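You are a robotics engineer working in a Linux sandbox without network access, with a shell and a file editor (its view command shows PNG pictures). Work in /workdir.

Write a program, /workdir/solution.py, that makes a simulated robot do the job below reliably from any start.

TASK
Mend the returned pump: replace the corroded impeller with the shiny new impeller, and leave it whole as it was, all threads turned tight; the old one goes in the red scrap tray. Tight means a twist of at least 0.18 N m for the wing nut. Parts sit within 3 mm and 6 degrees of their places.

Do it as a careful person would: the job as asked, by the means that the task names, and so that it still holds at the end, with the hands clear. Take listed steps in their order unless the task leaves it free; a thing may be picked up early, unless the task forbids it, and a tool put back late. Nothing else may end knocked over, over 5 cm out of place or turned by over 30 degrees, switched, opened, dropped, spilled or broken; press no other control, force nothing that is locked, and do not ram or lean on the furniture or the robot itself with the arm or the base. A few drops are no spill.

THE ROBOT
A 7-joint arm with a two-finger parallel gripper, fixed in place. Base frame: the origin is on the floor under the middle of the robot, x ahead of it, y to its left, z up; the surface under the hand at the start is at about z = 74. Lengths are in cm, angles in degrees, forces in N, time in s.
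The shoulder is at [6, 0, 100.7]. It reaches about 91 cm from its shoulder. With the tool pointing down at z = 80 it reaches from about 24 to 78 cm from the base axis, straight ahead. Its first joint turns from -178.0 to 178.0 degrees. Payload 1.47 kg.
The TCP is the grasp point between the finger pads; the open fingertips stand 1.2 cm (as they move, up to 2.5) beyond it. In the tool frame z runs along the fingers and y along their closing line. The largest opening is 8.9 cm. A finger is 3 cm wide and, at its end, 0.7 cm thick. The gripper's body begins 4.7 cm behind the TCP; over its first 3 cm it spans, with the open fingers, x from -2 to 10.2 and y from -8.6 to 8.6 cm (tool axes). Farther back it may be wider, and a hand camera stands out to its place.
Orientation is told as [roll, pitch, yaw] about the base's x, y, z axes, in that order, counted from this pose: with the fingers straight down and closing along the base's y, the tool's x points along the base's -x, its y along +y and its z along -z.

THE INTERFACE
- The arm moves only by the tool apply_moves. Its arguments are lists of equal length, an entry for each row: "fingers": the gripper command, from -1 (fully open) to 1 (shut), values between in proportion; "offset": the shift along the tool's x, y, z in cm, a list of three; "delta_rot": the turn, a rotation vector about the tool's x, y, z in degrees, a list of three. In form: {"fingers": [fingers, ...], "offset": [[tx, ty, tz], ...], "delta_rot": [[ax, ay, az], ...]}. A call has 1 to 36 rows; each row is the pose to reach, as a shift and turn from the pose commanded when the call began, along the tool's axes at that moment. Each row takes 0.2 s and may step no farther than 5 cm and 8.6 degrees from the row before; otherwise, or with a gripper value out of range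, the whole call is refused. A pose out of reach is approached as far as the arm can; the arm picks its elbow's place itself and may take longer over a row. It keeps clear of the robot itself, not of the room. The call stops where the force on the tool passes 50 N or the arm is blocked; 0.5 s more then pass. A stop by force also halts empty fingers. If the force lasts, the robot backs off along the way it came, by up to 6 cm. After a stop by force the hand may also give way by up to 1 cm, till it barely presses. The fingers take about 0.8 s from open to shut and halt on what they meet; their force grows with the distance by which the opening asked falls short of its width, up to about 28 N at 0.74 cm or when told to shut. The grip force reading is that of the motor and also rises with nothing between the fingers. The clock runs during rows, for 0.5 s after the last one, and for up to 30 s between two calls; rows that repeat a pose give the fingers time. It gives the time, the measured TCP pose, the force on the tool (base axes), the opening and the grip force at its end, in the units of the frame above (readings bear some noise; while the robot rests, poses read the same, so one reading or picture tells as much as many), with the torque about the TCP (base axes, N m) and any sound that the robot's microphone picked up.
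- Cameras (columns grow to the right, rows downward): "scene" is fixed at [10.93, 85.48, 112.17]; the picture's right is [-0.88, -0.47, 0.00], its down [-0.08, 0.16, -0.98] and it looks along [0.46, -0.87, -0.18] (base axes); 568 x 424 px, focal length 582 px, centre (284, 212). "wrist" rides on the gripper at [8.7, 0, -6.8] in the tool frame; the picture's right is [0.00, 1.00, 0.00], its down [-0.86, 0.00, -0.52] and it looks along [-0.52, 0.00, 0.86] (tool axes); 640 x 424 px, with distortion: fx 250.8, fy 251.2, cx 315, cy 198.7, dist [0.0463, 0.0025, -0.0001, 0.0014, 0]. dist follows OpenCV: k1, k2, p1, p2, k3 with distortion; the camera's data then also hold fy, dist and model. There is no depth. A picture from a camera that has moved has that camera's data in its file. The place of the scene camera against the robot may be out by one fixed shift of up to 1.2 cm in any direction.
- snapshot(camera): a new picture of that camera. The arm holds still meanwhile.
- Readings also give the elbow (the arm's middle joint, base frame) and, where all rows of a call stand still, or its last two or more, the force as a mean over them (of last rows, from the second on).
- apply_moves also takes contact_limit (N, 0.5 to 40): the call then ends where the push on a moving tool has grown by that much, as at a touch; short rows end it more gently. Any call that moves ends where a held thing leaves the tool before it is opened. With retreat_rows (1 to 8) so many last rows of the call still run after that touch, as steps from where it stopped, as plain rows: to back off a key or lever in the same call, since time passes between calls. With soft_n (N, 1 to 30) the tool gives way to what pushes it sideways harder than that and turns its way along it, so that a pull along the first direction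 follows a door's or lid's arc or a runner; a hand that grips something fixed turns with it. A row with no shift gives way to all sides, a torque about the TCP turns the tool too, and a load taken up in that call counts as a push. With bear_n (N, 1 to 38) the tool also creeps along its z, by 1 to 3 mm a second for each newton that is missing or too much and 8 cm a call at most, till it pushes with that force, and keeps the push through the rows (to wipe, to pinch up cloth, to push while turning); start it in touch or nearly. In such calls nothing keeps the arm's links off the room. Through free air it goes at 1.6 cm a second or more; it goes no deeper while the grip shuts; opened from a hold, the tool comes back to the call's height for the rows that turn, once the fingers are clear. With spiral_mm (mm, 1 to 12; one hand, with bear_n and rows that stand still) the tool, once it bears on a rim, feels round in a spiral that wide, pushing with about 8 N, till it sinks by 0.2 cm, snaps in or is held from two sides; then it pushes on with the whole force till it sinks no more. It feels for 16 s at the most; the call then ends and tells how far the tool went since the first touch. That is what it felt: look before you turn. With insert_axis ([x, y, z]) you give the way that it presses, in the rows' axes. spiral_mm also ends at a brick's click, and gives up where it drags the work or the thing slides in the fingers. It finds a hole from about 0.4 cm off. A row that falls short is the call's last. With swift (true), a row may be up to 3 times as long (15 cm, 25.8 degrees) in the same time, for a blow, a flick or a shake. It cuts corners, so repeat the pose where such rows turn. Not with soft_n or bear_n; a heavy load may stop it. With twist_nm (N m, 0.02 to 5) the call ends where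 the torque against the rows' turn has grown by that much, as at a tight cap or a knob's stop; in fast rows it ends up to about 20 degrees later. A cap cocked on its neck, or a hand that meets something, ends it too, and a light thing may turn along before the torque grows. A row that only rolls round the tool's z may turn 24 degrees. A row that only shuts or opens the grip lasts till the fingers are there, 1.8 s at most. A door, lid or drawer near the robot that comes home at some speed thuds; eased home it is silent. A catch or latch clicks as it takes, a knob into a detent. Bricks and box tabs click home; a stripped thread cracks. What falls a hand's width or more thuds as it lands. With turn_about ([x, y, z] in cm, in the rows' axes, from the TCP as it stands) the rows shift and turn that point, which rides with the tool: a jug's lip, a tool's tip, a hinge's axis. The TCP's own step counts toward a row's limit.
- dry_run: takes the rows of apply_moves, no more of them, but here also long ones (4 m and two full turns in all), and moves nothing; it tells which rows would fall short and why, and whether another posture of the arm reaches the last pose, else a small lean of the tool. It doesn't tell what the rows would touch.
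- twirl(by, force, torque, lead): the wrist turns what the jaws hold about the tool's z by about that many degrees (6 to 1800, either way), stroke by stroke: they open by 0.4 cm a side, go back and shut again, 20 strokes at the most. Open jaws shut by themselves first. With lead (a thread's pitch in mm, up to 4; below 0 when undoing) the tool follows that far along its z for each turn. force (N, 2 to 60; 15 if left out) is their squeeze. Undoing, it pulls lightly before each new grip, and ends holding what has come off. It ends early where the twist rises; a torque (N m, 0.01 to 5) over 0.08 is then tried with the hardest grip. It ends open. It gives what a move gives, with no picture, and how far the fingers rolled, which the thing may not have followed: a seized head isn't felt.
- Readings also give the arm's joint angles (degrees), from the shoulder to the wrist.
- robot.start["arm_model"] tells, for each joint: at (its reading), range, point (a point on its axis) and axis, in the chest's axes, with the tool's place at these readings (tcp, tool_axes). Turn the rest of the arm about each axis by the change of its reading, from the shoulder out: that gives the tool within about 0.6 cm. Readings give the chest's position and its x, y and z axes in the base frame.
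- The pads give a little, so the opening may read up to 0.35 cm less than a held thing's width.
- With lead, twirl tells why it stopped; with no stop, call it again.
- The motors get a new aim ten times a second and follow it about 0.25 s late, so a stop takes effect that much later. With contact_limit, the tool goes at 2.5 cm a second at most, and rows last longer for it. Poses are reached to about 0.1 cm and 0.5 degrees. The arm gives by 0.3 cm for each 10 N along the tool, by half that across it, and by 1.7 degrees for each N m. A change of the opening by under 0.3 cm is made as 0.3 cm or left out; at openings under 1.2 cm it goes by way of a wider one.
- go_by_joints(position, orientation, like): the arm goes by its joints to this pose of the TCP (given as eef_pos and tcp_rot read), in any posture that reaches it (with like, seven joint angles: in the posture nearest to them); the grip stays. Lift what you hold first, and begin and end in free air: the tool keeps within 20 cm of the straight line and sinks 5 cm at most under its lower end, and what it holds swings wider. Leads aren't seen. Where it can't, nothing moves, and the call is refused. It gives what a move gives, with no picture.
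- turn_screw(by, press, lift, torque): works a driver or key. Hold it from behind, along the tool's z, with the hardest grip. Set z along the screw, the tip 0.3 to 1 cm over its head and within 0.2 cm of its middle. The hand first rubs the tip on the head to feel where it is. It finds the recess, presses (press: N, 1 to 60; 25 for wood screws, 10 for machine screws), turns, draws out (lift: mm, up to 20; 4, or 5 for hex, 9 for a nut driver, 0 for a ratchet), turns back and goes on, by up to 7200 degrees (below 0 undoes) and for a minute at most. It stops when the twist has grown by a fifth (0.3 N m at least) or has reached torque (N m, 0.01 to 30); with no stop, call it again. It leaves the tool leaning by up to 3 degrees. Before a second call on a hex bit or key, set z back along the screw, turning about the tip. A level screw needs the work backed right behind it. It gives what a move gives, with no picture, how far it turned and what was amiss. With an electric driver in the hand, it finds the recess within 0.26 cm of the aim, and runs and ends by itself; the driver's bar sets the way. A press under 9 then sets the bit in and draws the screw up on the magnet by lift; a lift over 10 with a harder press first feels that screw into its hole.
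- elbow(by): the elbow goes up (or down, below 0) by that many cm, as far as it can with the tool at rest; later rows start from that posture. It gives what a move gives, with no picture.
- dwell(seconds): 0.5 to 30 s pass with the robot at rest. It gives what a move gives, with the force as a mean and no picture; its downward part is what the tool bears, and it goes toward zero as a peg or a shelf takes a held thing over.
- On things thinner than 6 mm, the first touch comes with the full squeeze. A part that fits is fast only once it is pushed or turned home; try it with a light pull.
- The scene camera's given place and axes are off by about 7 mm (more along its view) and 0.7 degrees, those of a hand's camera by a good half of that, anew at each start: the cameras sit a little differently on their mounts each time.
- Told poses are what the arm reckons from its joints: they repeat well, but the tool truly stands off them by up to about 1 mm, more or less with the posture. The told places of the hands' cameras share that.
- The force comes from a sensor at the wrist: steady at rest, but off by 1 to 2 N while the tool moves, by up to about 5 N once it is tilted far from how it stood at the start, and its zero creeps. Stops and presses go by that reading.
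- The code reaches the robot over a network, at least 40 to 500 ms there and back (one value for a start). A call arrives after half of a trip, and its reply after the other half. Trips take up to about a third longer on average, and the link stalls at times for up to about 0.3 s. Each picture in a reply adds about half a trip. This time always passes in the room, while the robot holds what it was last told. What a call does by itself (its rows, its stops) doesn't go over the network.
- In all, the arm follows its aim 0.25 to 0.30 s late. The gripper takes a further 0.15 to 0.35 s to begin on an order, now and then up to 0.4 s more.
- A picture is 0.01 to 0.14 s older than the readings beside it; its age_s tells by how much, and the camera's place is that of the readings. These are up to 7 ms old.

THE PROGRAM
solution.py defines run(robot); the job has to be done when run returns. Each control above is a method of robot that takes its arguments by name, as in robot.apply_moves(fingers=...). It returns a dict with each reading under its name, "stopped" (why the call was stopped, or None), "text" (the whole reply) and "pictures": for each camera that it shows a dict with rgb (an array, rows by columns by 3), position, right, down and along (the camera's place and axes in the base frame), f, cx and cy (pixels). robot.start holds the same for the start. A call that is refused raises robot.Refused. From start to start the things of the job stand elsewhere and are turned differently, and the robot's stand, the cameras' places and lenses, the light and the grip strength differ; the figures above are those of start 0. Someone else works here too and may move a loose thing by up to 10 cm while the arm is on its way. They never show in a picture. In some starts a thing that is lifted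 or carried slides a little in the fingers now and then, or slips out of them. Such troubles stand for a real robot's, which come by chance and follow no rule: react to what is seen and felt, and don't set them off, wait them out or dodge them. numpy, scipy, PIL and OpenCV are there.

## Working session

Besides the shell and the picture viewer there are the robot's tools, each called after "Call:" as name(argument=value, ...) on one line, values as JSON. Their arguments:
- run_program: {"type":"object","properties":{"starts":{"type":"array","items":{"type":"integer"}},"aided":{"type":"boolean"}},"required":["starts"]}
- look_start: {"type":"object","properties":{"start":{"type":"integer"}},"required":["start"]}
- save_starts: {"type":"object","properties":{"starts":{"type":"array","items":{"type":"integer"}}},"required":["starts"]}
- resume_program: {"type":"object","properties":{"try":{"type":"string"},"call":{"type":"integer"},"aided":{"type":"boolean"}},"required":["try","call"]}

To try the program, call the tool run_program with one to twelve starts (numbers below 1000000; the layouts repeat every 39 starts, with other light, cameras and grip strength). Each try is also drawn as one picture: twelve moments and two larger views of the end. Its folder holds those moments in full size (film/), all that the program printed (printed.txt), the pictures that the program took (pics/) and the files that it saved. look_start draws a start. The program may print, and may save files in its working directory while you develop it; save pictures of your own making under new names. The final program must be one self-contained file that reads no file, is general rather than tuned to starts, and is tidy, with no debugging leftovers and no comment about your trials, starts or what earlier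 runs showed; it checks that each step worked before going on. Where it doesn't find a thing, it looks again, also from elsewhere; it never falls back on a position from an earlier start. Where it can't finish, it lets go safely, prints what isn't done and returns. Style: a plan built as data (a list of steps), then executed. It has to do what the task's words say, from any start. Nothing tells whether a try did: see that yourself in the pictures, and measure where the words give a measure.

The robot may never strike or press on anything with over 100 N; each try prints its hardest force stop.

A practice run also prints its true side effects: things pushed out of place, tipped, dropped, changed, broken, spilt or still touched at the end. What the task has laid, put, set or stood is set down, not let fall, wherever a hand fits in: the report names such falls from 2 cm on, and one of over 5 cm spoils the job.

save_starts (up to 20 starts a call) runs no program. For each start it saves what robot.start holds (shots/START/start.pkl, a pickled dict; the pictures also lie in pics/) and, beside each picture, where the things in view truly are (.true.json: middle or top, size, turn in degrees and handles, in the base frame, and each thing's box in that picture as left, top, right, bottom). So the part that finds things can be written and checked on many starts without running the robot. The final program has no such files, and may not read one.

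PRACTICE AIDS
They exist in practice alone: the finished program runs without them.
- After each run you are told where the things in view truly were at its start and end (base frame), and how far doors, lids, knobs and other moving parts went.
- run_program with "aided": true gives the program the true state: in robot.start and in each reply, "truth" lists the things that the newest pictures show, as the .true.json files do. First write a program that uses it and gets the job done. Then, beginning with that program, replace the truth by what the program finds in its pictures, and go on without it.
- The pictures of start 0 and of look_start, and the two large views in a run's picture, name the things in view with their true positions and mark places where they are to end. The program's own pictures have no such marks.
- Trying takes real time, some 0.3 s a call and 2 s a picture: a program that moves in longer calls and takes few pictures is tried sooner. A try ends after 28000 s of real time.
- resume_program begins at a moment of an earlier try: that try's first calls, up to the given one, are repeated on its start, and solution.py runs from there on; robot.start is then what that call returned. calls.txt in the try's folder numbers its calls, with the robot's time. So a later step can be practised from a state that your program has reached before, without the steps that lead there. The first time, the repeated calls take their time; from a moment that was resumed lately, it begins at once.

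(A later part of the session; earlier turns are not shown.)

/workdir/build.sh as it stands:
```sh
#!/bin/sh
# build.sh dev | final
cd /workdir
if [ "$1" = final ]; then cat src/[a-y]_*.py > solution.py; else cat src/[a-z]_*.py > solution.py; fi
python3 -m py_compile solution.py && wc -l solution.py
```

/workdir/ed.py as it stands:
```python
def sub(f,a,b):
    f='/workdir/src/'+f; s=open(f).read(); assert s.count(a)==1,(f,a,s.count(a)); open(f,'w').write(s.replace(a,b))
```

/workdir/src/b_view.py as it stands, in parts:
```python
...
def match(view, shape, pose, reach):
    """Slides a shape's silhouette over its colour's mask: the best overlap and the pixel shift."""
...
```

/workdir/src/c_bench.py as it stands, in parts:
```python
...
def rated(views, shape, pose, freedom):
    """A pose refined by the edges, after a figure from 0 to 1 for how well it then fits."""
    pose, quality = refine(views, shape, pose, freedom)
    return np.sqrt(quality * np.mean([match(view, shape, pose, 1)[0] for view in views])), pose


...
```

```bash
cd /workdir; cat dig.py dd.py drop_test.py show.py lib.py ed.py; ls runs | tail -30
```

```text
from lib import *
import re
KEY={'wing':'wing nut','cove':'impeller cover','corr':'corroded','new ':'shiny'}
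def digest(run,slides=True):
    L=open(f'{run}/log.txt').read().split('\n'); out=[]; step=''; last=''
    for i,l in enumerate(L):
        if l.startswith('> '): step=l[2:24]
        if l.startswith('    #') and 'SNAP' not in l: last=l
        if 'left the' in l and l.startswith('    #'):
            out.append(f'[{step}] LEFT '+' '.join(l.split()[:1])+' '+re.search(r't [\d.]+ (\[.*?\])',l).group(0)+(' thud' if 'thud' in l else ''))
        elif l.startswith('    #') and 'heard' in l: out.append(f'[{step}] {l.split()[0]} '+l[l.index('heard'):][:30])
        elif re.match(r'!+ ',l) and not L[i-1].startswith('!') and 'a part left' not in l: out.append(f'[{step}] {last.split()[0]} '+l[:90])
        elif re.match(r'<+ (measure|close_on|screw_on|fit_\w+|verify\w*|check_hold|try_\w+) False',l): out.append(f'[{step}] {last.split()[0]} '+l[:30])
        elif 'spiral' in l or 'out of reach' in l or ('STOP' in l and 'force on the tool chang' not in l and 'torque grew' not in l): out.append(f'[{step}] '+l.split()[0]+' '+('spiral' if 'spiral' in l else 'elbow' if 'elbow' in l else l[l.index(' J ')+30:][:90]))
        m=re.search(r'SNAP (p\d+)',l)
        if m and slides and 'check_hold' in L[i-1]:
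            v=loadp(f'{run}/{m.group(1)}.pkl')
            if not v.held or not v.d['truth']: continue
            P=v.tool@v.held[1]; n=v.held[0][:4]; T=truth(v,KEY[n])
            if not T: continue
            c=P(np.array([0,0,{'wing':.9,'cove':1.25}.get(n,1.1)]))
            t=min(T,key=lambda t:np.linalg.norm(t['centre']-c)); tc=np.array(t['centre'])
            if n=='cove': tc=tc+0.85*heading(t['yaw']+90)
            e=(tc-c)@v.tool.R
            if np.linalg.norm(e)<3 and (np.linalg.norm(e)>0.3 or t.get('tilt',0)>2): out.append(f'[{step}] slide {m.group(1)} {e} tilt {t.get("tilt")}')
    return out
if __name__=='__main__':
    for run in sorted(glob.glob(f'runs/{sys.argv[1]}_start*'),key=lambda r:int(r.split('start')[1])):
        o=digest(run); print(run[5:],open(run+'/printed.txt').read()[:60].split('\n')[0]); prev=None
        for x in o[:int(sys.argv[2]) if len(sys.argv)>2 else 14]: print('    ',x)
from lib import *
import re
def ev(run,maxn,only=None):
    L=open(f'{run}/log.txt').read().split('\n'); out=[]; cur=None; pump=None; k=-1
    for i,l in enumerate(L):
        if l.startswith('DROP'):
            k+=1; cur=[]; out.append(cur); need=l; cur.append(f'D{k} '+l[5:])
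            j=next((j for j in range(i,len(L)) if 'SNAP' in L[j]),None)
            if j:
                v=loadp(f'{run}/'+re.search(r'SNAP (p\d+)',L[j]).group(1)+'.pkl'); name=l[5:].split(' r=')[0]; P=v.poses[name]
                T=truth(v,{'wing':'wing nut','cove':'impeller cover','corr':'corroded','new ':'shiny'}[name[:4]])
                T=[t for t in T if all(apart(t['centre'],q.p)>0.3 for n,q in v.poses.items() if n!=name and n[:4]==name[:4])]
                for t in T[:1]: cur[0]+=f' -> r={apart(t["centre"],v.d["pump"][0]):.1f} z={t["centre"][2]-74:.1f} tilt={t.get("tilt")} '+L[j].split()[2]
            continue
        if cur is None: continue
        if l.startswith('RECOVERED'): cur.append('OK'); cur=None; continue
        m=re.match(r'<+ fit_part \[([\d.nan]+),P\(.*?,.*?,(.*?) y.* t(.*)\)',l)
        if m: cur.append(f'fit{m.group(1)}/z{float(m.group(2))-74:.1f}/t{float(m.group(3)):.0f}')
        m=re.match(r'<+ best_grasp G\(P\(.* t(.*?)\) w(.*?) d(.*?) ',l)
        if m: cur.append(f'G(t{float(m.group(1)):.0f},w{m.group(2)})')
        if re.match(r'>+ park',l): cur.append('park')
        if re.match(r'<+ examine False',l): cur.append('exF')
        if re.match(r'!+ ',l) and not L[i-1].startswith('!'):
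            last=next(x for x in L[i::-1] if x.startswith('    #'))
            cur.append('!'+next((s for w,s in (('slipped','slip'),('missed','miss'),('way down','blocked'),('not where','gone'),('touch','notouch'),('its way','hit')) if w in l),l[-40:])+last.split()[0])
    for c in out:
        if only is None or c[-1]!='OK' or len(c)>only: print('  ',*(c if len(c)<=maxn else c[:maxn]+['...',c[-1]]))
        else: print('  ',c[0],'OK')
if __name__=='__main__':
  for run in sorted(glob.glob(f'runs/{sys.argv[1]}_start*'),key=lambda r:int(r.split('start')[1])):
    print(run[5:]); ev(run,int(sys.argv[2]),int(sys.argv[3]) if len(sys.argv)>3 else None)

# ---- drop test
def plan(job):
    arm = job.arm
    rng = np.random.default_rng(int(abs(sum(arm.robot.start['eef_pos']) + sum(arm.robot.start['joint angles'])) * 100) + SEED)
    def drop(part, lo, hi):
        if not part.hold: job.carry(part, take(part), lambda p: None)
        a = bearing(job.pump.p) + 180 + rng.uniform(-110, 110); r = rng.uniform(lo, hi)
        job.travel(tool_with_wrist(level(job.pump.p + r * heading(a), job.bench + TRAVEL_HEIGHT), rng.uniform(-110, 110)))
        part.pose, part.hold = arm.measured @ part.hold, None
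        arm.grip(arm.gap + 1.5); arm.robot.dwell(seconds=1.5)
        log('DROP', part.name, f'r={r:.1f}')
        job.carry(part, take(part), lambda p: None)
        log('RECOVERED', part.name)
    def take(part): return job.unscrew if part.shape is NUT else job.pull_off
    return [("find the pump", job.find_pump, ()), ("tray", job.locate, (job.tray,)), ("new", job.locate, (job.new,))] + STEPS(job, drop)
from lib import *
# show.py run:pic[:x,y,z or name] ...
ims=[];labs=[]
for a in sys.argv[1:]:
    p=a.split(':'); v=loadp(f'runs/{p[0]}/p{int(p[1]):03d}.pkl')
    if len(p)>2:
        c=np.array(eval(p[2]),float); uv=v.pixels(c); h=float(p[3] if len(p)>3 else 4)*v.scale_at(c); ims.append(crop(v.bgr,*uv,h,190/h))
    else: ims.append(cv2.resize(v.bgr,(380,252),interpolation=cv2.INTER_AREA))
    labs.append(p[0][4:].replace('start','s')+':'+p[1])
mont(ims,'v/a.png',4,labels=labs)
import glob,pickle,os,sys,time
exec(''.join(open(f).read() for f in sorted(glob.glob('/workdir/src/[a-y]_*.py'))))
from mont import mont
from crop import crop
np.set_printoptions(precision=2,suppress=True,linewidth=200)
def tool_of(eef,rot): return Pose(np.array(eef,float),Rotation.from_euler('xyz',rot,degrees=True).as_matrix()@POINTING_DOWN)
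def load(f,cam):
    d=pickle.load(open(f,'rb')); v=View(d['P'],tool_of(d['eef'],d['rot']),d.get('gap',4),cam,d.get('hidden') or ()); v.d=d; v.bgr=np.ascontiguousarray(d['P']['rgb'][...,::-1]); return v
def truth(v,name): return [t for t in v.d['truth'] if name in t['name']]
def over(v,polys,S=3,h=None,col=(0,255,0)):
    c=np.concatenate(polys); m=(c.min(0)+c.max(0))/2; h=h or (c.max(0)-c.min(0)).max()/2+8; S=S if S<20 else S/2/h
    im=crop(v.bgr,m[0],m[1],h,S)
    for q in polys: cv2.polylines(im,[np.round((q[hull_order(q)]-m+h)*S*16).astype(np.int32)],True,col,1,cv2.LINE_AA,4)
    return im
def masks(v):
    o=(v.bgr*0.5).astype(np.uint8)
    for k,c in dict(brass=(0,255,255),brown=(0,90,160),blue=(255,80,0),red=(0,0,255)).items(): o[v.mask[k]>0]=c
    cv2.drawContours(o,cv2.findContours(v.open,cv2.RETR_LIST,cv2.CHAIN_APPROX_NONE)[0],-1,(0,255,0),1)
    return o
def loadp(f):
    d=pickle.load(open(f,'rb')); v=load(f,Camera(d['error'].copy(),d['grey'])); v.poses={k:Pose(*x) for k,x in d['poses'].items()}
    v.held=d['held'] and (d['held'][0],Pose(*d['held'][1:])); v.stack=d['stack']; return v
def sub(f,a,b):
    f='/workdir/src/'+f; s=open(f).read(); assert s.count(a)==1,(f,a,s.count(a)); open(f,'w').write(s.replace(a,b))
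012_start0
012_start1
012_start4
012_start9
013_start9
014_start9
015_start0
015_start1
015_start10
015_start11
015_start2
015_start3
015_start4
015_start5
015_start6
015_start7
015_start8
015_start9
016_start12
016_start13
016_start14
016_start15
016_start16
016_start17
016_start18
016_start19
016_start20
016_start21
016_start22
016_start23
```

```bash
cd /workdir; python3 - <<'E'
from ed import sub
sub('c_bench.py',"return np.sqrt(quality * np.mean([match(view, shape, pose, 1)[0] for view in views])), pose","overlap = np.mean([match(view, shape, pose, 1)[0] for view in views])\n    return np.sqrt(quality * max(overlap, 0.0)), pose")
E
./build.sh dev
```

```text
1478 solution.py
```

Call:
run_program(starts=[24,25,26,27,28,29,30,31,32,33,34,35], aided=true)

```text
start 24: the program ran to its end; ended at 1426 s after 678 calls; force stops 0; side effects: none; picture: runs/017_start24/film.png
truly, at the start (base frame, cm): shiny new impeller middle [53.5, 36.0, 75.1], turned 0.0 degrees; impeller cover middle [66.2, 15.0, 82.8], turned -90.0 degrees; wing nut middle [69.7, 10.4, 83.1], turned -90.0 degrees; wing nut middle [69.7, 19.6, 83.1], turned -90.0 degrees; wing nut middle [61.7, 15.0, 83.1], turned -90.0 degrees; scrap top [68.0, -9.0, 74.4], turned -87.0 degrees
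truly, at the end (base frame, cm): impeller cover middle [66.1, 15.0, 82.8], turned -90.0 degrees; wing nut middle [69.7, 10.4, 83.1], turned -75.0 degrees; wing nut middle [69.7, 19.6, 83.1], turned 95.0 degrees; wing nut middle [61.7, 15.0, 83.1], turned -77.0 degrees; corroded impeller middle [68.0, -8.9, 75.5], turned -162.0 degrees; scrap top [68.0, -9.0, 74.4], turned -87.0 degrees; red scrap tray middle [68.0, -9.0, 76.0], turned -87.0 degrees
The pump is mended.

start 25: the program ran to its end; ended at 1247 s after 657 calls; force stops 0; side effects: none; picture: runs/017_start25/film.png
truly, at the start (base frame, cm): shiny new impeller middle [80.2, 9.0, 75.1], turned 49.0 degrees; impeller cover middle [66.1, 0.0, 82.8], turned -90.0 degrees; wing nut middle [69.6, -4.6, 83.1], turned -90.0 degrees; wing nut middle [69.7, 4.6, 83.1], turned -90.0 degrees; wing nut middle [61.7, 0.0, 83.1], turned -90.0 degrees; scrap top [70.8, -14.1, 74.4], turned -180.0 degrees; red scrap tray middle [70.8, -14.1, 76.0], turned -180.0 degrees
truly, at the end (base frame, cm): impeller cover middle [66.2, 0.0, 82.8], turned -90.0 degrees; wing nut middle [69.6, -4.6, 83.1], turned 105.0 degrees; wing nut middle [69.7, 4.6, 83.1], turned 111.0 degrees; wing nut middle [61.7, 0.0, 83.1], turned 104.0 degrees; corroded impeller middle [71.5, -14.3, 75.5], turned 105.0 degrees; scrap top [70.8, -14.1, 74.4], turned -180.0 degrees; red scrap tray middle [70.8, -14.1, 76.0], turned -180.0 degrees
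The pump is mended.

start 26: the program ran to its end; ended at 1290 s after 685 calls; force stops 0; side effects: none; picture: runs/017_start26/film.png
truly, at the start (base frame, cm): shiny new impeller middle [50.8, 12.7, 75.1], turned 103.0 degrees; impeller cover middle [66.2, 10.0, 82.8], turned -90.0 degrees; wing nut middle [69.7, 5.4, 83.1], turned -90.0 degrees; wing nut middle [69.7, 14.6, 83.1], turned -90.0 degrees; wing nut middle [61.7, 10.0, 83.1], turned -90.0 degrees; scrap top [68.0, -14.0, 74.4], turned -87.0 degrees; red scrap tray middle [68.0, -14.0, 76.0], turned -87.0 degrees
truly, at the end (base frame, cm): impeller cover middle [66.1, 9.9, 82.8], turned -90.0 degrees; wing nut middle [69.7, 5.4, 83.1], turned 99.0 degrees; wing nut middle [69.7, 14.6, 83.1], turned -70.0 degrees; wing nut middle [61.7, 10.0, 83.1], turned 102.0 degrees; corroded impeller middle [68.1, -14.2, 75.5], turned 97.0 degrees; red scrap tray middle [68.0, -14.0, 76.0], turned -87.0 degrees; leaflet middle [93.8, -3.8, 87.3], turned -80.0 degrees
The pump is mended.

start 27: the program ran to its end; ended at 1351 s after 669 calls; force stops 0; side effects: none; picture: runs/017_start27/film.png
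truly, at the start (base frame, cm): shiny new impeller middle [70.8, 35.1, 75.1], turned 18.0 degrees; impeller cover middle [66.2, 5.0, 82.8], turned -90.0 degrees; wing nut middle [69.7, 0.4, 83.1], turned -90.0 degrees; wing nut middle [69.7, 9.6, 83.1], turned -90.0 degrees; wing nut middle [61.7, 5.0, 83.1], turned -90.0 degrees; scrap top [68.0, -19.0, 74.4], turned -87.0 degrees
truly, at the end (base frame, cm): impeller cover middle [66.2, 5.0, 82.8], turned -90.0 degrees; wing nut middle [69.7, 0.4, 83.1], turned 106.0 degrees; wing nut middle [69.7, 9.6, 83.1], turned -73.0 degrees; wing nut middle [61.7, 5.0, 83.1], turned 106.0 degrees; corroded impeller middle [68.6, -18.8, 75.5], turned -109.0 degrees; scrap top [68.0, -19.0, 74.4], turned -87.0 degrees; red scrap tray middle [68.0, -19.0, 76.0], turned -87.0 degrees; leaflet middle [90.8, -17.8, 87.3], turned -93.0 degrees
The pump is mended.

start 28: the program ran to its end; ended at 1837 s after 921 calls; force stops 0; side effects: none; picture: runs/017_start28/film.png
truly, at the start (base frame, cm): shiny new impeller middle [47.9, -4.3, 75.1], turned 85.0 degrees; impeller cover middle [66.2, 5.0, 82.8], turned -90.0 degrees; wing nut middle [69.7, 0.4, 83.1], turned -90.0 degrees; wing nut middle [69.7, 9.6, 83.1], turned -90.0 degrees; wing nut middle [61.7, 5.0, 83.1], turned -90.0 degrees
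truly, at the end (base frame, cm): impeller cover middle [66.2, 5.0, 82.8], turned -90.0 degrees; wing nut middle [54.9, -8.1, 74.6], turned 90.0 degrees; wing nut middle [69.7, 9.6, 83.1], turned 111.0 degrees; wing nut middle [61.7, 5.0, 83.1], turned 107.0 degrees; corroded impeller middle [68.6, -18.5, 75.5], turned 176.0 degrees; scrap top [68.0, -19.0, 74.4], turned -87.0 degrees; red scrap tray middle [68.0, -19.0, 76.0], turned -87.0 degrees; leaflet middle [91.6, -5.2, 87.3], turned -98.0 degrees
Stopped at 'screw on wing nut 3': the wing nut 3 could not be stood upright.
Not done: screw on wing nut 3; take the hand clear.

start 29: the program ran to its end; ended at 1394 s after 776 calls; force stops 0; side effects: none; picture: runs/017_start29/film.png
truly, at the start (base frame, cm): shiny new impeller middle [79.2, 25.8, 75.1], turned 31.0 degrees; impeller cover middle [66.1, 10.0, 82.8], turned -90.0 degrees; wing nut middle [69.7, 5.4, 83.1], turned -90.0 degrees; wing nut middle [69.7, 14.6, 83.1], turned -90.0 degrees; wing nut middle [61.7, 10.0, 83.1], turned -90.0 degrees; scrap top [68.0, -14.0, 74.4], turned -87.0 degrees
truly, at the end (base frame, cm): impeller cover middle [66.1, 10.0, 82.8], turned -90.0 degrees; wing nut middle [69.6, 5.4, 83.1], turned 104.0 degrees; wing nut middle [69.6, 14.6, 83.1], turned -70.0 degrees; wing nut middle [61.7, 10.0, 83.1], turned -80.0 degrees; corroded impeller middle [68.3, -14.1, 75.5], turned 81.0 degrees; red scrap tray middle [68.0, -14.0, 76.0], turned -87.0 degrees; leaflet middle [87.4, -8.0, 87.3], turned -94.0 degrees
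The pump is mended.

start 30: the program ran to its end; ended at 1261 s after 697 calls; force stops 0; side effects: none; picture: runs/017_start30/film.png
truly, at the start (base frame, cm): shiny new impeller middle [74.8, 12.7, 75.1], turned -12.0 degrees; impeller cover middle [66.1, -5.0, 82.8], turned -90.0 degrees; wing nut middle [69.6, -9.6, 83.1], turned -90.0 degrees; wing nut middle [69.6, -0.4, 83.1], turned -90.0 degrees; wing nut middle [61.7, -5.0, 83.1], turned -90.0 degrees; scrap top [68.0, -29.0, 74.4], turned -87.0 degrees
truly, at the end (base frame, cm): impeller cover middle [66.2, -5.0, 82.8], turned -90.0 degrees; wing nut middle [69.6, -9.6, 83.1], turned 85.0 degrees; wing nut middle [69.6, -0.4, 83.1], turned -69.0 degrees; wing nut middle [61.7, -5.0, 83.1], turned 104.0 degrees; corroded impeller middle [67.6, -28.6, 75.5], turned -101.0 degrees; red scrap tray middle [68.0, -29.0, 76.0], turned -87.0 degrees; leaflet middle [89.3, -21.9, 87.3], turned -83.0 degrees
The pump is mended.

start 31: the program ran to its end; ended at 589 s after 325 calls; force stops 0; side effects: none; picture: runs/017_start31/film.png
truly, at the start (base frame, cm): shiny new impeller middle [63.2, 12.3, 75.1], turned -134.0 degrees; impeller cover middle [71.1, 0.0, 82.8], turned -90.0 degrees; wing nut middle [74.7, -4.6, 83.1], turned -90.0 degrees; wing nut middle [74.7, 4.6, 83.1], turned -90.0 degrees; wing nut middle [66.7, 0.0, 83.1], turned -90.0 degrees; scrap top [73.0, -24.0, 74.4], turned -87.0 degrees
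truly, at the end (base frame, cm): shiny new impeller middle [63.2, 12.3, 75.1], turned -134.0 degrees; impeller cover middle [49.5, 16.7, 75.3], turned -75.0 degrees; wing nut middle [60.9, -13.5, 74.9], turned 75.0 degrees; wing nut middle [55.4, 5.5, 74.9], turned 90.0 degrees; wing nut middle [54.9, -3.5, 74.9], turned 90.0 degrees; corroded impeller middle [51.5, -12.0, 75.1], turned -105.0 degrees; scrap top [73.0, -24.0, 74.4], turned -87.0 degrees; red scrap tray middle [73.0, -24.0, 76.0], turned -87.0 degrees; leaflet middle [93.0, -14.0, 87.3], turned -92.0 degrees
Stopped at 'put the corroded impeller in the scrap tray': the place for the corroded impeller cannot be reached.
Not done: put the corroded impeller in the scrap tray; fit the new impeller; put the cover back; screw on wing nut 1; screw on wing nut 2; screw on wing nut 3; take the hand clear.

start 32: the program ran to its end; ended at 1262 s after 667 calls; force stops 0; side effects: none; picture: runs/017_start32/film.png
truly, at the start (base frame, cm): shiny new impeller middle [59.3, 18.4, 75.1], turned 133.0 degrees; impeller cover middle [66.1, -5.0, 82.8], turned -90.0 degrees; wing nut middle [69.6, -9.6, 83.1], turned -90.0 degrees; wing nut middle [69.6, -0.4, 83.1], turned -90.0 degrees; wing nut middle [61.7, -5.0, 83.1], turned -90.0 degrees; scrap top [68.0, -29.0, 74.4], turned -87.0 degrees
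truly, at the end (base frame, cm): impeller cover middle [66.1, -5.0, 82.8], turned -90.0 degrees; wing nut middle [69.6, -9.6, 83.1], turned 102.0 degrees; wing nut middle [69.6, -0.4, 83.1], turned -76.0 degrees; wing nut middle [61.7, -5.0, 83.1], turned 101.0 degrees; corroded impeller middle [68.4, -29.3, 75.5], turned 155.0 degrees; scrap top [68.0, -29.0, 74.4], turned -87.0 degrees; red scrap tray middle [68.0, -29.0, 76.0], turned -87.0 degrees
The pump is mended.

start 33: the program ran to its end; ended at 1353 s after 719 calls; force stops 0; side effects: none; picture: runs/017_start33/film.png
truly, at the start (base frame, cm): shiny new impeller middle [53.3, -15.3, 75.1], turned 155.0 degrees; impeller cover middle [61.1, -5.0, 82.8], turned -90.0 degrees; wing nut middle [64.6, -9.6, 83.1], turned -90.0 degrees; wing nut middle [64.6, -0.4, 83.1], turned -90.0 degrees; wing nut middle [56.7, -5.0, 83.1], turned -90.0 degrees; scrap top [63.0, -29.0, 74.4], turned -87.0 degrees; red scrap tray middle [63.0, -29.0, 76.0], turned -87.0 degrees
truly, at the end (base frame, cm): impeller cover middle [61.2, -4.9, 82.8], turned -90.0 degrees; wing nut middle [64.6, -9.6, 83.1], turned 103.0 degrees; wing nut middle [64.6, -0.4, 83.1], turned -71.0 degrees; wing nut middle [56.7, -5.0, 83.1], turned 104.0 degrees; corroded impeller middle [63.8, -29.0, 75.5], turned 80.0 degrees; scrap top [63.0, -29.0, 74.4], turned -87.0 degrees; red scrap tray middle [63.0, -29.0, 76.0], turned -87.0 degrees; leaflet middle [85.5, -25.4, 87.3], turned -92.0 degrees
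The pump is mended.

start 34: the program ran to its end; ended at 1388 s after 692 calls; force stops 0; side effects: none; picture: runs/017_start34/film.png
truly, at the start (base frame, cm): shiny new impeller middle [69.8, 18.0, 75.1], turned 130.0 degrees; impeller cover middle [61.1, 0.0, 82.8], turned -90.0 degrees; wing nut middle [64.7, -4.6, 83.1], turned -90.0 degrees; wing nut middle [64.7, 4.6, 83.1], turned -90.0 degrees; wing nut middle [56.7, 0.0, 83.1], turned -90.0 degrees; scrap top [63.0, -24.0, 74.4], turned -87.0 degrees
truly, at the end (base frame, cm): impeller cover middle [61.2, 0.0, 82.8], turned -90.0 degrees; wing nut middle [64.7, -4.6, 83.1], turned 105.0 degrees; wing nut middle [64.6, 4.6, 83.1], turned 112.0 degrees; wing nut middle [56.7, 0.0, 83.1], turned 104.0 degrees; corroded impeller middle [62.9, -23.3, 75.5], turned 75.0 degrees; red scrap tray middle [63.0, -24.0, 76.0], turned -87.0 degrees; leaflet middle [88.4, -11.2, 87.3], turned -100.0 degrees
The pump is mended.

start 35: the program ran to its end; ended at 1187 s after 637 calls; force stops 0; side effects: none; picture: runs/017_start35/film.png
truly, at the start (base frame, cm): shiny new impeller middle [53.3, 21.1, 75.1], turned 46.0 degrees; impeller cover middle [66.2, 5.0, 82.8], turned -90.0 degrees; wing nut middle [69.7, 0.4, 83.1], turned -90.0 degrees; wing nut middle [69.7, 9.6, 83.1], turned -90.0 degrees; wing nut middle [61.7, 5.0, 83.1], turned -90.0 degrees; scrap top [68.0, -19.0, 74.4], turned -87.0 degrees; red scrap tray middle [68.0, -19.0, 76.0], turned -87.0 degrees
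truly, at the end (base frame, cm): impeller cover middle [66.1, 5.0, 82.8], turned -90.0 degrees; wing nut middle [69.7, 0.4, 83.1], turned 108.0 degrees; wing nut middle [69.7, 9.6, 83.1], turned -70.0 degrees; wing nut middle [61.7, 5.0, 83.1], turned 112.0 degrees; corroded impeller middle [68.4, -18.4, 75.5], turned -95.0 degrees; red scrap tray middle [68.0, -19.0, 76.0], turned -87.0 degrees; leaflet middle [88.8, -5.6, 87.3], turned -86.0 degrees
The pump is mended.
```

```bash
cd /workdir; cp -r src src_v2; OMP_NUM_THREADS=1 python3 dig.py 017 30 | cut -c1-150
```

```text
017_start24 The pump is mended.
     [locate new impeller] #42 elbow
     [locate new impeller] #45 elbow
     [locate new impeller] #48 elbow
     [locate new impeller] #51 elbow
     [carry wing nut 1 . .] #119 elbow
     [carry wing nut 2 . .] #192 elbow
     [carry wing nut 3 . .] #265 elbow
     [carry cover . .] #274 elbow
     [carry cover . .] #281 elbow
     [carry corroded impelle] #311 <<< measure False P(67.82,-8.8
     [carry new impeller . .] #332 elbow
     [carry wing nut 1 . .] #416 elbow
     [carry wing nut 1 . .] #420 elbow
     [carry wing nut 2 . .] #495 elbow
     [carry wing nut 2 . .] #498 elbow
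     [carry wing nut 2 . .] #502 elbow
     [carry wing nut 2 . .] #511 elbow
     [carry wing nut 2 . .] #514 spiral
     [carry wing nut 3 . .] #580 elbow
     [carry wing nut 3 . .] #586 <<< measure False P(55.71,1.54
     [carry wing nut 3 . .] #586 !! pick_up Setback('the wing nut 3 is not where it was seen')
     [carry wing nut 3 . .] #592 elbow
     [carry wing nut 3 . .] #595 elbow
     [carry wing nut 3 . .] #598 elbow
     [withdraw] #678 elbow
017_start25 The pump is mended.
     [carry wing nut 2 . .] #189 elbow
     [carry cover . .] #277 elbow
     [carry corroded impelle] #313 <<< measure False P(71.45,-14.
     [carry cover . .] #373 elbow
     [carry cover . .] #376 <<< measure False P(47.73,-4.0
     [carry cover . .] #376 !! pick_up Setback('the cover is not where it was seen')
     [carry cover . .] #388 elbow
     [carry cover . .] #399 elbow
     [carry cover . .] #402 spiral
     [carry wing nut 1 . .] #413 elbow
     [carry wing nut 1 . .] #416 elbow
     [carry wing nut 1 . .] #420 elbow
     [carry wing nut 1 . .] #429 elbow
     [carry wing nut 1 . .] #432 spiral
     [carry wing nut 3 . .] #577 elbow
     [withdraw] #657 elbow
017_start26 The pump is mended.
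     [carry wing nut 1 . .] #111 elbow
     [carry wing nut 2 . .] #120 elbow
     [carry wing nut 3 . .] #264 elbow
     [carry cover . .] #273 elbow
     [carry cover . .] #280 elbow
     [carry corroded impelle] #310 <<< measure False P(67.77,-13.
     [carry wing nut 1 . .] #403 spiral
     [carry wing nut 2 . .] #487 !! screw_on Setback('the fingers missed the wing nut 2')
     [carry wing nut 2 . .] #513 spiral
     [carry wing nut 2 . .] #513 !! screw_on Setback('the wing nut 2 did not go onto its stud')
     [carry wing nut 2 . .] #538 spiral
     [carry wing nut 3 . .] #618 spiral
     [withdraw] #685 elbow
017_start27 The pump is mended.
     [locate scrap tray] #36 elbow
     [locate scrap tray] #39 elbow
     [locate new impeller] #46 elbow
     [locate new impeller] #51 elbow
     [locate new impeller] #54 elbow
     [locate new impeller] #57 elbow
     [carry wing nut 1 . .] #129 elbow
     [carry cover . .] #302 elbow
     [carry corroded impelle] #332 <<< measure False P(68.72,-18.
     [carry corroded impelle] #337 elbow
     [carry cover . .] #401 elbow
     [carry wing nut 1 . .] #427 elbow
     [carry wing nut 1 . .] #431 elbow
     [carry wing nut 2 . .] #522 spiral
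     [carry wing nut 3 . .] #588 elbow
     [carry wing nut 3 . .] #604 spiral
     [withdraw] #669 elbow
017_start28 Stopped at 'screw on wing nut 3': the wing nut 3 could not b
     [locate new impeller] #40 elbow
     [carry wing nut 1 . .] #44 elbow
     [carry cover . .] #275 elbow
     [carry cover . .] #282 elbow
     [carry new impeller . .] #341 elbow
     [carry wing nut 1 . .] #450 spiral
     [carry wing nut 3 . .] #594 elbow
     [carry wing nut 3 . .] LEFT #606 t 1157.5 [56.14, -8.76, 86.36]
     [carry wing nut 3 . .] #606 !! screw_on Setback('a part slipped out of the fingers')
     [carry wing nut 3 . .] #626 <<< measure False P(56.29,-8.1
     [carry wing nut 3 . .] #650 <<< measure False P(56.47,-8.1
     [carry wing nut 3 . .] #674 <<< measure False P(56.49,-8.1
     [carry wing nut 3 . .] #698 <<< measure False P(56.46,-8.1
     [carry wing nut 3 . .] #722 <<< measure False P(56.44,-8.1
     [carry wing nut 3 . .] #746 <<< measure False P(56.49,-8.1
     [carry wing nut 3 . .] #770 <<< measure False P(56.44,-8.1
     [carry wing nut 3 . .] #794 <<< measure False P(56.45,-8.1
     [carry wing nut 3 . .] #818 <<< measure False P(56.41,-8.1
     [carry wing nut 3 . .] #842 <<< measure False P(56.39,-8.1
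     [carry wing nut 3 . .] #866 <<< measure False P(56.42,-8.1
     [carry wing nut 3 . .] #890 <<< measure False P(56.42,-8.1
     [carry wing nut 3 . .] #914 <<< measure False P(56.40,-8.1
     [carry wing nut 3 . .] #919 ! carry Failure('the wing nut 3 could not be stood upright')
017_start29 The pump is mended.
     [carry wing nut 1 . .] #111 elbow
     [carry wing nut 2 . .] #120 elbow
     [carry wing nut 3 . .] #264 elbow
     [carry cover . .] #273 elbow
     [carry cover . .] #280 elbow
     [carry corroded impelle] #310 <<< measure False P(68.17,-13.
     [carry cover . .] #389 elbow
     [carry cover . .] #405 spiral
     [carry wing nut 1 . .] #417 elbow
     [carry wing nut 1 . .] #431 spiral
     [carry wing nut 2 . .] LEFT #508 t 911.4 [50.31, 13.45, 88.09]
     [carry wing nut 2 . .] #508 !! screw_on Setback('a part slipped out of the fingers')
     [carry wing nut 2 . .] #525 elbow
     [carry wing nut 2 . .] #538 <<< measure False P(50.18,13.2
     [carry wing nut 2 . .] #538 !! pick_up Setback('the wing nut 2 is not where it was seen')
     [carry wing nut 2 . .] #553 elbow
     [carry wing nut 2 . .] #562 elbow
     [carry wing nut 2 . .] #566 <<< measure False P(54.16,20.7
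     [carry wing nut 2 . .] #590 <<< measure False P(54.59,22.9
     [carry wing nut 2 . .] #596 elbow
     [carry wing nut 2 . .] #608 !!! close_on Setback('the fingers missed the wing nut 2')
     [carry wing nut 2 . .] #628 spiral
     [withdraw] #776 elbow
017_start30 The pump is mended.
     [carry cover . .] #290 elbow
     [carry wing nut 1 . .] #420 elbow
     [carry wing nut 1 . .] #424 elbow
     [carry wing nut 1 . .] #425 <<< measure False P(65.70,12.2
     [carry wing nut 1 . .] #425 !! pick_up Setback('the wing nut 1 is not where it was seen')
     [carry wing nut 1 . .] #470 spiral
     [carry wing nut 2 . .] #534 elbow
     [carry wing nut 3 . .] #616 elbow
     [withdraw] #697 elbow
017_start31 Stopped at 'put the corroded impeller in the scrap tray': th
     [carry wing nut 2 . .] #193 elbow
     [carry wing nut 3 . .] #273 elbow
     [carry cover . .] #282 elbow
     [carry cover . .] #289 elbow
     [carry corroded impelle] #317 !!! resting_tool Failure('the place for the corroded impeller cannot be reached')
017_start32 The pump is mended.
     [carry cover . .] #280 elbow
     [carry corroded impelle] #316 <<< measure False P(68.15,-28.
     [carry corroded impelle] #329 elbow
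     [carry cover . .] #398 elbow
     [carry cover . .] #409 elbow
     [carry wing nut 2 . .] #501 elbow
     [carry wing nut 2 . .] #504 elbow
     [carry wing nut 3 . .] #585 elbow
     [withdraw] #667 elbow
017_start33 The pump is mended.
     [find_pump] #16 elbow
     [find_pump] #19 elbow
     [find_pump] #23 elbow
     [locate scrap tray] #29 elbow
     [locate scrap tray] #38 elbow
     [carry wing nut 1 . .] #123 elbow
     [carry wing nut 3 . .] #282 elbow
     [carry corroded impelle] #326 <<< measure False P(63.65,-28.
     [carry corroded impelle] #331 elbow
     [carry cover . .] #450 elbow
     [carry cover . .] #463 spiral
     [carry wing nut 1 . .] #476 elbow
     [carry wing nut 1 . .] #480 elbow
     [carry wing nut 1 . .] #491 spiral
     [carry wing nut 3 . .] #636 elbow
     [carry wing nut 3 . .] #652 spiral
     [withdraw] #719 elbow
017_start34 The pump is mended.
     [find_pump] #18 elbow
     [find_pump] #22 elbow
     [locate scrap tray] #28 elbow
     [locate scrap tray] #37 elbow
     [carry wing nut 3 . .] #280 elbow
     [carry corroded impelle] #324 <<< measure False P(63.07,-23.
     [carry cover . .] #383 elbow
     [carry wing nut 1 . .] #407 elbow
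     [carry wing nut 1 . .] #421 spiral
     [carry wing nut 2 . .] #486 elbow
     [carry wing nut 2 . .] #502 spiral
     [carry wing nut 3 . .] #568 elbow
     [carry wing nut 3 . .] LEFT #580 t 1159.1 [50.59, 13.21, 87.5]
     [carry wing nut 3 . .] #580 !! screw_on Setback('a part slipped out of the fingers')
     [carry wing nut 3 . .] #599 spiral
     [carry wing nut 3 . .] #599 !! screw_on Setback('the wing nut 3 did not go onto its stud')
     [carry wing nut 3 . .] #612 elbow
     [carry wing nut 3 . .] #616 elbow
     [carry wing nut 3 . .] #627 spiral
     [withdraw] #692 elbow
017_start35 The pump is mended.
     [carry wing nut 1 . .] #111 elbow
     [carry wing nut 3 . .] #270 elbow
     [carry cover . .] #279 elbow
     [carry wing nut 1 . .] #399 elbow
     [carry wing nut 1 . .] #403 elbow
     [carry wing nut 2 . .] #493 spiral
     [carry wing nut 3 . .] #557 elbow
     [withdraw] #637 elbow
```

```bash
cd /workdir; awk '/#606 /,/#652 /' runs/017_start28/log.txt | grep -v "rated" | cut -c1-210 | sed 's/ J \[.*\]  *$//' | head -90
```

```text
    #606 apply 4  t 1157.5 [56.14, -8.76, 86.36] [0.2, 0.0, -105.7] F [-0.4, -0.5, 0.7] T -0.02 gap 0.0 22.7 J [-1, 14, -9, 116, 3, 48, -86] STOP row 3: the held thing left the tool; the commande 
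!! screw_on Setback('a part slipped out of the fingers')
>> recover wing nut 3
>>> let_go wing nut 3
    #607 apply 1  t 1158.8 [56.14, -8.76, 86.36] [0.2, 0.0, -105.7] F [-0.3, -0.6, 0.6] T -0.01 gap 2.2 0.1
    #608 apply 3  t 1160.0 [56.17, -8.75, 90.41] [0.2, 0.0, -105.7] F [-0.3, -0.6, 0.7] T -0.01 gap 2.2 0.0
>> locate wing nut 3
>>> examine wing nut 3 [56.15 -8.75 82.89]
    #609 apply 2  t 1161.1 [55.78, -11.23, 89.47] [0.2, 0.0, -98.8] F [-0.4, -0.5, 1.2] T -0.01 gap 2.2 0.2
    #610 SNAP p044 ('shiny ', [67.0, 5.0, 81.8], 90.0, 0) ('impell', [66.2, 5.0, 82.8], -90.0, 0) ('wing n', [51.7, -7.5, 74.7], 64.0, 90) ('wing n', [69.7, 9.6, 83.1], 111.0, 0) ('wing n', [61.7, 5.0, 83.1], 1
    #611 apply 24  t 1166.8 [56.51, -6.3, 89.51] [-0.2, 0.1, 81.2] F [-0.2, -0.8, 1.0] T -0.01 gap 2.2 0.0
    #612 SNAP p045 ('shiny ', [67.0, 5.0, 81.8], 90.0, 0) ('impell', [66.2, 5.0, 82.8], -90.0, 0) ('wing n', [51.7, -7.5, 74.7], 64.0, 90) ('wing n', [69.7, 9.6, 83.1], 111.0, 0) ('wing n', [61.7, 5.0, 83.1], 1
<<<< fit_part [0.80,P(52.55,-7.96,74.58 y-9.7 t85.1)]
<<< examine True P(52.55,-7.96,74.58 y170.3 t85.1)
>> pick_up wing nut 3
>>> best_grasp wing nut 3
<<< best_grasp G(P(51.29,-7.39,76.59 y154.0 t0.0) w3.2 d7.3 lean0) P(52.55,-7.96,74.58 y170.3 t85.1)
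    #613 apply 1  t 1170.2 [56.51, -6.3, 89.51] [-0.2, 0.1, 81.3] F [-0.2, -0.7, 0.9] T -0.01 gap 4.6 0.0
    #614 apply 11  t 1173.0 [51.31, -7.37, 89.48] [0.1, 0.1, 154.2] F [-0.2, -0.5, 0.9] T -0.01 gap 4.6 0.0
    #615 apply 19 {'contact_limit': 5} t 1177.5 [51.27, -7.41, 80.61] [0.1, 0.0, 154.1] F [-0.2, -0.6, 1.2] T -0.02 gap 4.6 0.1
>>> measure wing nut 3
    #616 SNAP p046 ('shiny ', [67.0, 5.0, 81.8], 90.0, 0) ('impell', [66.2, 5.0, 82.8], -90.0, 0) ('wing n', [51.7, -7.5, 74.7], 64.0, 90) ('wing n', [69.7, 9.6, 83.1], 111.0, 0) ('wing n', [61.7, 5.0, 83.1], 1
<<< measure True P(52.51,-7.92,74.58 y170.5 t85.1)
    #617 apply 5 {'contact_limit': 5} t 1179.4 [51.31, -7.39, 78.89] [0.1, 0.0, 154.1] F [-0.1, -0.6, 1.2] T -0.01 gap 4.6 0.1
    #618 apply 6 {'contact_limit': 5} t 1181.5 [51.3, -7.33, 76.59] [0.1, 0.0, 154.2] F [-0.6, -0.4, 0.9] T -0.01 gap 4.6 0.0
>>> close_on wing nut 3 3.20
    #619 apply 1  t 1182.9 [51.28, -7.33, 76.6] [0.1, 0.0, 154.1] F [-0.5, -0.7, 1.4] T -0.01 gap 3.08 27.9
>>> lift wing nut 3
    #620 apply 4  t 1184.4 [51.27, -7.37, 78.08] [0.1, 0.0, 154.1] F [-0.2, -0.5, 0.8] T -0.02 gap 3.08 27.2
>> park wing nut 3
>>> free_spot wing nut 3
<<< free_spot [55.52 -8.12 73.99] P(52.51,-7.92,74.58 y170.5 t85.1)
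>>> set_down wing nut 3 [55.52 -8.12 73.99] -24.00
>>>> resting_tool wing nut 3 [55.52 -8.12 73.99] -24.00
<<<< resting_tool P(55.89,-8.10,76.94 y-180.0 t24.0) P(52.51,-7.92,74.58 y170.5 t85.1)
    #621 apply 4  t 1185.9 [51.22, -7.42, 89.48] [0.1, 0.0, 154.2] F [-0.2, -0.7, 0.4] T -0.01 gap 3.08 27.6
    #622 apply 8  t 1188.2 [55.9, -8.1, 89.51] [-0.1, -24.0, -179.9] F [-0.4, -0.6, 1.1] T -0.05 gap 3.08 28.2
    #623 apply 24 {'contact_limit': 5} t 1193.7 [55.88, -8.09, 78.46] [-0.1, -24.0, -179.9] F [-0.2, -0.7, 0.8] T -0.06 gap 3.08 27.6
    #624 apply 24 {'contact_limit': 2.5} t 1197.4 [55.88, -8.15, 76.89] [-0.1, -24.0, -179.9] F [-0.4, -0.3, 1.1] T -0.02 gap 3.08 27.9 J [4, 41, -15, 91, 6, 72, -13] STOP row 15: the force on the tool changed 
>>>> let_go wing nut 3
    #625 apply 1  t 1198.7 [55.87, -8.15, 76.88] [-0.1, -24.0, -179.9] F [-0.4, -0.4, 0.8] T -0.03 gap 4.44 0.1
    #626 apply 3  t 1199.9 [57.56, -8.13, 80.54] [-0.1, -24.0, -179.9] F [-0.2, -0.6, 0.8] T -0.05 gap 4.44 0.0
>>> measure wing nut 3
    #627 SNAP p047 ('shiny ', [67.0, 5.0, 81.8], 90.0, 0) ('impell', [66.2, 5.0, 82.8], -90.0, 0) ('wing n', [54.5, -7.9, 74.6], 94.0, 117) ('wing n', [69.7, 9.6, 83.1], 111.0, 0) ('wing n', [61.7, 5.0, 83.1], 
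<<< measure False P(56.29,-8.15,74.51 y-123.3 t61.2)
>>> locate wing nut 3
>>>> examine wing nut 3 [56.29 -8.15 74.51]
    #628 apply 3  t 1201.5 [57.45, -8.12, 89.43] [-0.1, -24.0, -179.9] F [-0.3, -0.4, 0.6] T -0.04 gap 4.44 0.1
    #629 apply 15  t 1205.2 [55.92, -10.61, 89.51] [0.3, 0.0, -98.1] F [-0.1, -0.7, 0.9] T -0.01 gap 4.44 0.0
    #630 SNAP p048 ('shiny ', [67.0, 5.0, 81.8], 90.0, 0) ('impell', [66.2, 5.0, 82.8], -90.0, 0) ('wing n', [54.5, -7.9, 74.6], 94.0, 117) ('wing n', [69.7, 9.6, 83.1], 111.0, 0) ('wing n', [61.7, 5.0, 83.1], 
    #631 apply 24  t 1210.9 [56.65, -5.7, 89.48] [-0.1, -0.2, 81.8] F [-0.4, -0.8, 0.8] T -0.01 gap 4.44 0.1
    #632 SNAP p049 ('shiny ', [67.0, 5.0, 81.8], 90.0, 0) ('impell', [66.2, 5.0, 82.8], -90.0, 0) ('wing n', [54.5, -7.9, 74.6], 94.0, 117) ('wing n', [69.7, 9.6, 83.1], 111.0, 0) ('wing n', [61.7, 5.0, 83.1], 
<<<<< fit_part [0.88,P(55.38,-7.92,75.09 y-85.3 t118.6)]
<<<< examine True P(55.38,-7.92,75.09 y94.7 t118.6)
>> locate wing nut 3
>>> examine wing nut 3 [55.38 -7.92 75.09]
    #633 apply 2  t 1213.8 [55.68, -5.42, 89.45] [-0.1, -0.1, 81.9] F [-0.2, -0.9, 1.0] T -0.02 gap 4.44 0.1
    #634 SNAP p050 ('shiny ', [67.0, 5.0, 81.8], 90.0, 0) ('impell', [66.2, 5.0, 82.8], -90.0, 0) ('wing n', [54.5, -7.9, 74.6], 94.0, 117) ('wing n', [69.7, 9.6, 83.1], 111.0, 0) ('wing n', [61.7, 5.0, 83.1], 
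    #635 apply 24  t 1219.4 [55.0, -10.36, 89.49] [0.0, -0.1, -98.0] F [-0.2, -0.7, 0.9] T 0.0 gap 4.44 0.1
    #636 SNAP p051 ('shiny ', [67.0, 5.0, 81.8], 90.0, 0) ('impell', [66.2, 5.0, 82.8], -90.0, 0) ('wing n', [54.5, -7.9, 74.6], 94.0, 117) ('wing n', [69.7, 9.6, 83.1], 111.0, 0) ('wing n', [61.7, 5.0, 83.1], 
<<<< fit_part [0.88,P(55.38,-7.91,74.98 y-82.7 t115.6)]
<<< examine True P(55.38,-7.91,74.98 y97.3 t115.6)
>> pick_up wing nut 3
>>> best_grasp wing nut 3
<<< best_grasp G(P(54.14,-8.00,76.64 y-175.4 t0.0) w3.2 d9.4 lean0) P(55.38,-7.91,74.98 y97.3 t115.6)
    #637 apply 1  t 1222.3 [54.99, -10.35, 89.49] [0.0, -0.1, -98.0] F [-0.3, -0.7, 0.9] T -0.01 gap 4.44 0.0
    #638 apply 11  t 1225.2 [54.18, -8.05, 89.52] [0.1, -0.1, -175.5] F [-0.2, -0.7, 0.9] T -0.01 gap 4.44 0.0
    #639 apply 19 {'contact_limit': 5} t 1229.7 [54.15, -8.04, 80.64] [0.1, -0.2, -175.4] F [-0.2, -0.8, 0.8] T -0.01 gap 4.44 0.0
>>> measure wing nut 3
    #640 SNAP p052 ('shiny ', [67.0, 5.0, 81.8], 90.0, 0) ('impell', [66.2, 5.0, 82.8], -90.0, 0) ('wing n', [54.5, -7.9, 74.6], 94.0, 117) ('wing n', [69.7, 9.6, 83.1], 111.0, 0) ('wing n', [61.7, 5.0, 83.1], 
<<< measure True P(55.37,-7.93,74.98 y96.5 t115.6)
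    #641 apply 5 {'contact_limit': 5} t 1231.6 [54.14, -8.01, 78.89] [0.1, -0.2, -175.9] F [-0.3, -0.7, 1.0] T -0.01 gap 4.44 0.0
    #642 apply 6 {'contact_limit': 5} t 1233.4 [54.18, -8.02, 76.58] [0.1, -0.2, -175.9] F [-0.3, -0.7, 0.9] T -0.01 gap 4.44 0.0
>>> close_on wing nut 3 3.20
    #643 apply 1  t 1235.0 [54.12, -8.02, 76.65] [0.1, 0.1, -175.9] F [-0.2, -0.6, 0.7] T -0.02 gap 3.2 27.8
>>> lift wing nut 3
    #644 apply 4  t 1236.5 [54.15, -8.02, 78.13] [0.1, 0.1, -175.9] F [-0.4, -0.9, 0.5] T -0.01 gap 3.2 28.0
>> park wing nut 3
>>> free_spot wing nut 3
<<< free_spot [55.52 -8.12 73.99] P(55.37,-7.93,74.98 y96.5 t115.6)
>>> set_down wing nut 3 [55.52 -8.12 73.99] -24.00
>>>> resting_tool wing nut 3 [55.52 -8.12 73.99] -24.00
<<<< resting_tool P(55.97,-8.14,76.88 y-180.0 t24.0) P(55.37,-7.93,74.98 y96.5 t115.6)
    #645 apply 4  t 1238.0 [54.04, -8.01, 89.45] [0.1, 0.0, -175.9] F [-0.2, -0.7, 0.4] T -0.01 gap 3.2 27.7
    #646 apply 5  t 1239.7 [56.01, -8.17, 89.5] [-0.1, -24.1, -179.8] F [-0.3, -0.7, 0.7] T -0.05 gap 3.2 27.8
    #647 apply 24 {'contact_limit': 5} t 1245.1 [55.99, -8.11, 78.31] [-0.1, -24.1, -179.7] F [-0.5, -1.0, 0.7] T -0.07 gap 3.2 27.5
    #648 apply 24 {'contact_limit': 2.5} t 1248.7 [56.03, -8.11, 76.9] [-0.1, -24.0, -179.7] F [-0.3, -0.7, 1.2] T -0.05 gap 3.2 28.0 J [2, 41, -12, 91, 4, 72, -11] STOP row 15: the force on the tool changed by
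>>>> let_go wing nut 3
    #649 apply 1  t 1250.2 [56.02, -8.11, 76.89] [-0.1, -24.1, -179.7] F [-0.3, -0.9, 0.9] T -0.07 gap 4.6 0.0
    #650 apply 3  t 1251.5 [57.57, -8.14, 80.59] [-0.1, -24.0, -179.8] F [-0.4, -0.7, 0.8] T -0.06 gap 4.6 0.0
```

```bash
cd /workdir; awk '/#508 /,/#628 /' runs/017_start29/log.txt | grep -E "fit_part|best_grasp|close_on|!|set_down|measure|resting" | grep -v '^>* \(fit_part\|best_grasp\|measure\|resting\)' | cut -c1-160; grep -h -A1 "> close_on" runs/017_start29/log.txt | tail -16 | cut -c1-150; head -5 runs/017_start28/calls.txt; sed -n 604,609p runs/017_start28/calls.txt | cut -c1-150
```

```text
!! screw_on Setback('a part slipped out of the fingers')
<<<< fit_part [0.82,P(46.68,12.31,75.06 y-71.8 t118.5)]
<<< best_grasp G(P(47.85,12.65,76.64 y-163.5 t0.0) w3.2 d9.1 lean0) P(46.68,12.31,75.06 y108.2 t118.5)
<<< measure True P(46.63,12.32,75.06 y108.5 t118.5)
>>> close_on wing nut 2 3.20
>>> set_down wing nut 2 [50.15 13.42 73.96] 60.00
<<<< resting_tool P(50.53,11.97,76.51 y-75.0 t120.0) P(46.63,12.32,75.06 y108.5 t118.5)
<<< measure True P(49.93,13.72,73.96 y34.2 t0.0)
<<<< fit_part [0.83,P(50.18,13.25,74.82 y-39.3 t86.5)]
<<< best_grasp G(P(49.81,14.57,76.82 y-74.7 t0.0) w3.2 d5.2 lean0) P(50.18,13.25,74.82 y-39.3 t86.5)
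<<< measure False P(50.18,13.25,74.82 y-39.3 t86.5)
!! pick_up Setback('the wing nut 2 is not where it was seen')
<<<< fit_part [0.84,P(56.88,18.48,75.08 y-126.0 t118.4)]
<<<< fit_part [0.85,P(56.87,18.49,74.98 y-132.5 t118.1)]
<<< best_grasp G(P(55.90,19.23,76.55 y-38.4 t0.0) w3.2 d8.8 lean0) P(56.87,18.49,74.98 y-132.5 t118.1)
<<< measure True P(56.94,18.43,74.98 y-133.9 t118.1)
>>> close_on wing nut 2 3.20
>>> set_down wing nut 2 [54.15 21.42 73.96] 60.00
<<<< resting_tool P(54.16,19.91,76.51 y-90.0 t120.0) P(56.94,18.43,74.98 y-133.9 t118.1)
<<< measure False P(54.16,20.71,73.96 y3.9 t0.0)
<<<<< fit_part [0.87,P(54.50,22.27,75.05 y8.9 t118.3)]
<<<< fit_part [0.87,P(54.48,22.27,75.04 y-173.4 t119.1)]
<<< best_grasp G(P(54.22,23.45,76.58 y-78.9 t0.0) w3.2 d8.6 lean0) P(54.48,22.27,75.04 y-173.4 t119.1)
<<< measure True P(54.46,22.21,75.04 y-174.7 t119.1)
>>> close_on wing nut 2 3.20
>>> set_down wing nut 2 [55.15 22.42 73.96] 60.00
<<<< resting_tool P(54.05,23.49,76.51 y135.0 t120.0) P(54.46,22.21,75.04 y-174.7 t119.1)
<<< measure False P(54.59,22.95,73.96 y-130.6 t0.0)
<<<<< fit_part [0.81,P(55.46,22.43,74.75 y-65.1 t94.9)]
<<<< fit_part [0.82,P(55.45,22.42,74.67 y-53.6 t91.8)]
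<<< best_grasp G(P(56.83,20.94,76.80 y133.3 t8.0) w3.2 d9.3 lean8) P(55.45,22.42,74.67 y126.4 t91.8)
<<< measure True P(55.43,22.57,74.67 y123.5 t91.8)
>>> close_on wing nut 2 3.20
!!! close_on Setback('the fingers missed the wing nut 2')
!! pick_up Setback('the fingers missed the wing nut 2')
<<<< fit_part [0.87,P(54.80,22.56,73.96 y7.6 t0.0)]
<<< best_grasp G(P(54.80,22.56,77.46 y-172.4 t0.0) w0.3 d0.0 lean0) P(54.80,22.56,73.96 y-172.4 t0.0)
<<< measure True P(54.83,22.57,73.96 y-172.1 t0.0)
>>> close_on wing nut 2 0.33
    #521 apply 1  t 935.9 [47.78, 12.65, 76.62] [0.0, 0.2, -163.2] F [0.3, -0.5, 0.4] T 0.0 gap 3.19 27.6 J [34, 15, -16, 136, 9, 28, -6]  
--
>>> close_on wing nut 2 3.20
    #558 apply 1  t 1010.9 [55.95, 19.22, 76.55] [-0.1, 0.1, -39.5] F [0.9, -0.4, 0.2] T 0.01 gap 3.19 27.8 J [2, 31, 19, 112, -15, 39, -108]  
--
>>> close_on wing nut 2 3.20
    #583 apply 1  t 1060.4 [54.22, 23.41, 76.62] [0.1, -0.1, -80.3] F [0.3, -0.6, 0.1] T 0.0 gap 3.19 28.2 J [7, 31, 19, 112, -16, 38, -62]  
--
>>> close_on wing nut 2 3.20
    #608 apply 1  t 1112.8 [56.86, 21.19, 77.23] [-0.3, 8.0, 130.3] F [1.8, 0.3, 4.5] T -0.01 gap 1.4 27.8 J [23, 29, 0, 111, -13, 36, 85]  
--
>>> close_on wing nut 2 0.33
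    #622 apply 1  t 1137.7 [54.78, 22.61, 77.46] [0.0, 0.0, -172.2] F [0.0, -0.6, 0.2] T 0.01 gap 0.31 25.1 J [15, 29, 9, 112, -7, 39, 22]  
--
>>> close_on wing nut 3 0.33
    #705 apply 1  t 1276.8 [56.34, -3.56, 77.46] [0.1, 0.0, -90.1] F [0.1, -1.1, 0.1] T 0.01 gap 0.31 25.7 J [-3, 23, 0, 120, 0, 35, -94]  
1 1.6 s apply_moves
2 8.1 s go_by_joints
3 9.0 s apply_moves
4 9.1 s snapshot
5 11.9 s apply_moves
604 1154.7 s apply_moves
605 1156.1 s apply_moves
606 1157.5 s apply_moves
607 1158.8 s apply_moves
608 1160.0 s apply_moves
609 1161.1 s apply_moves
```

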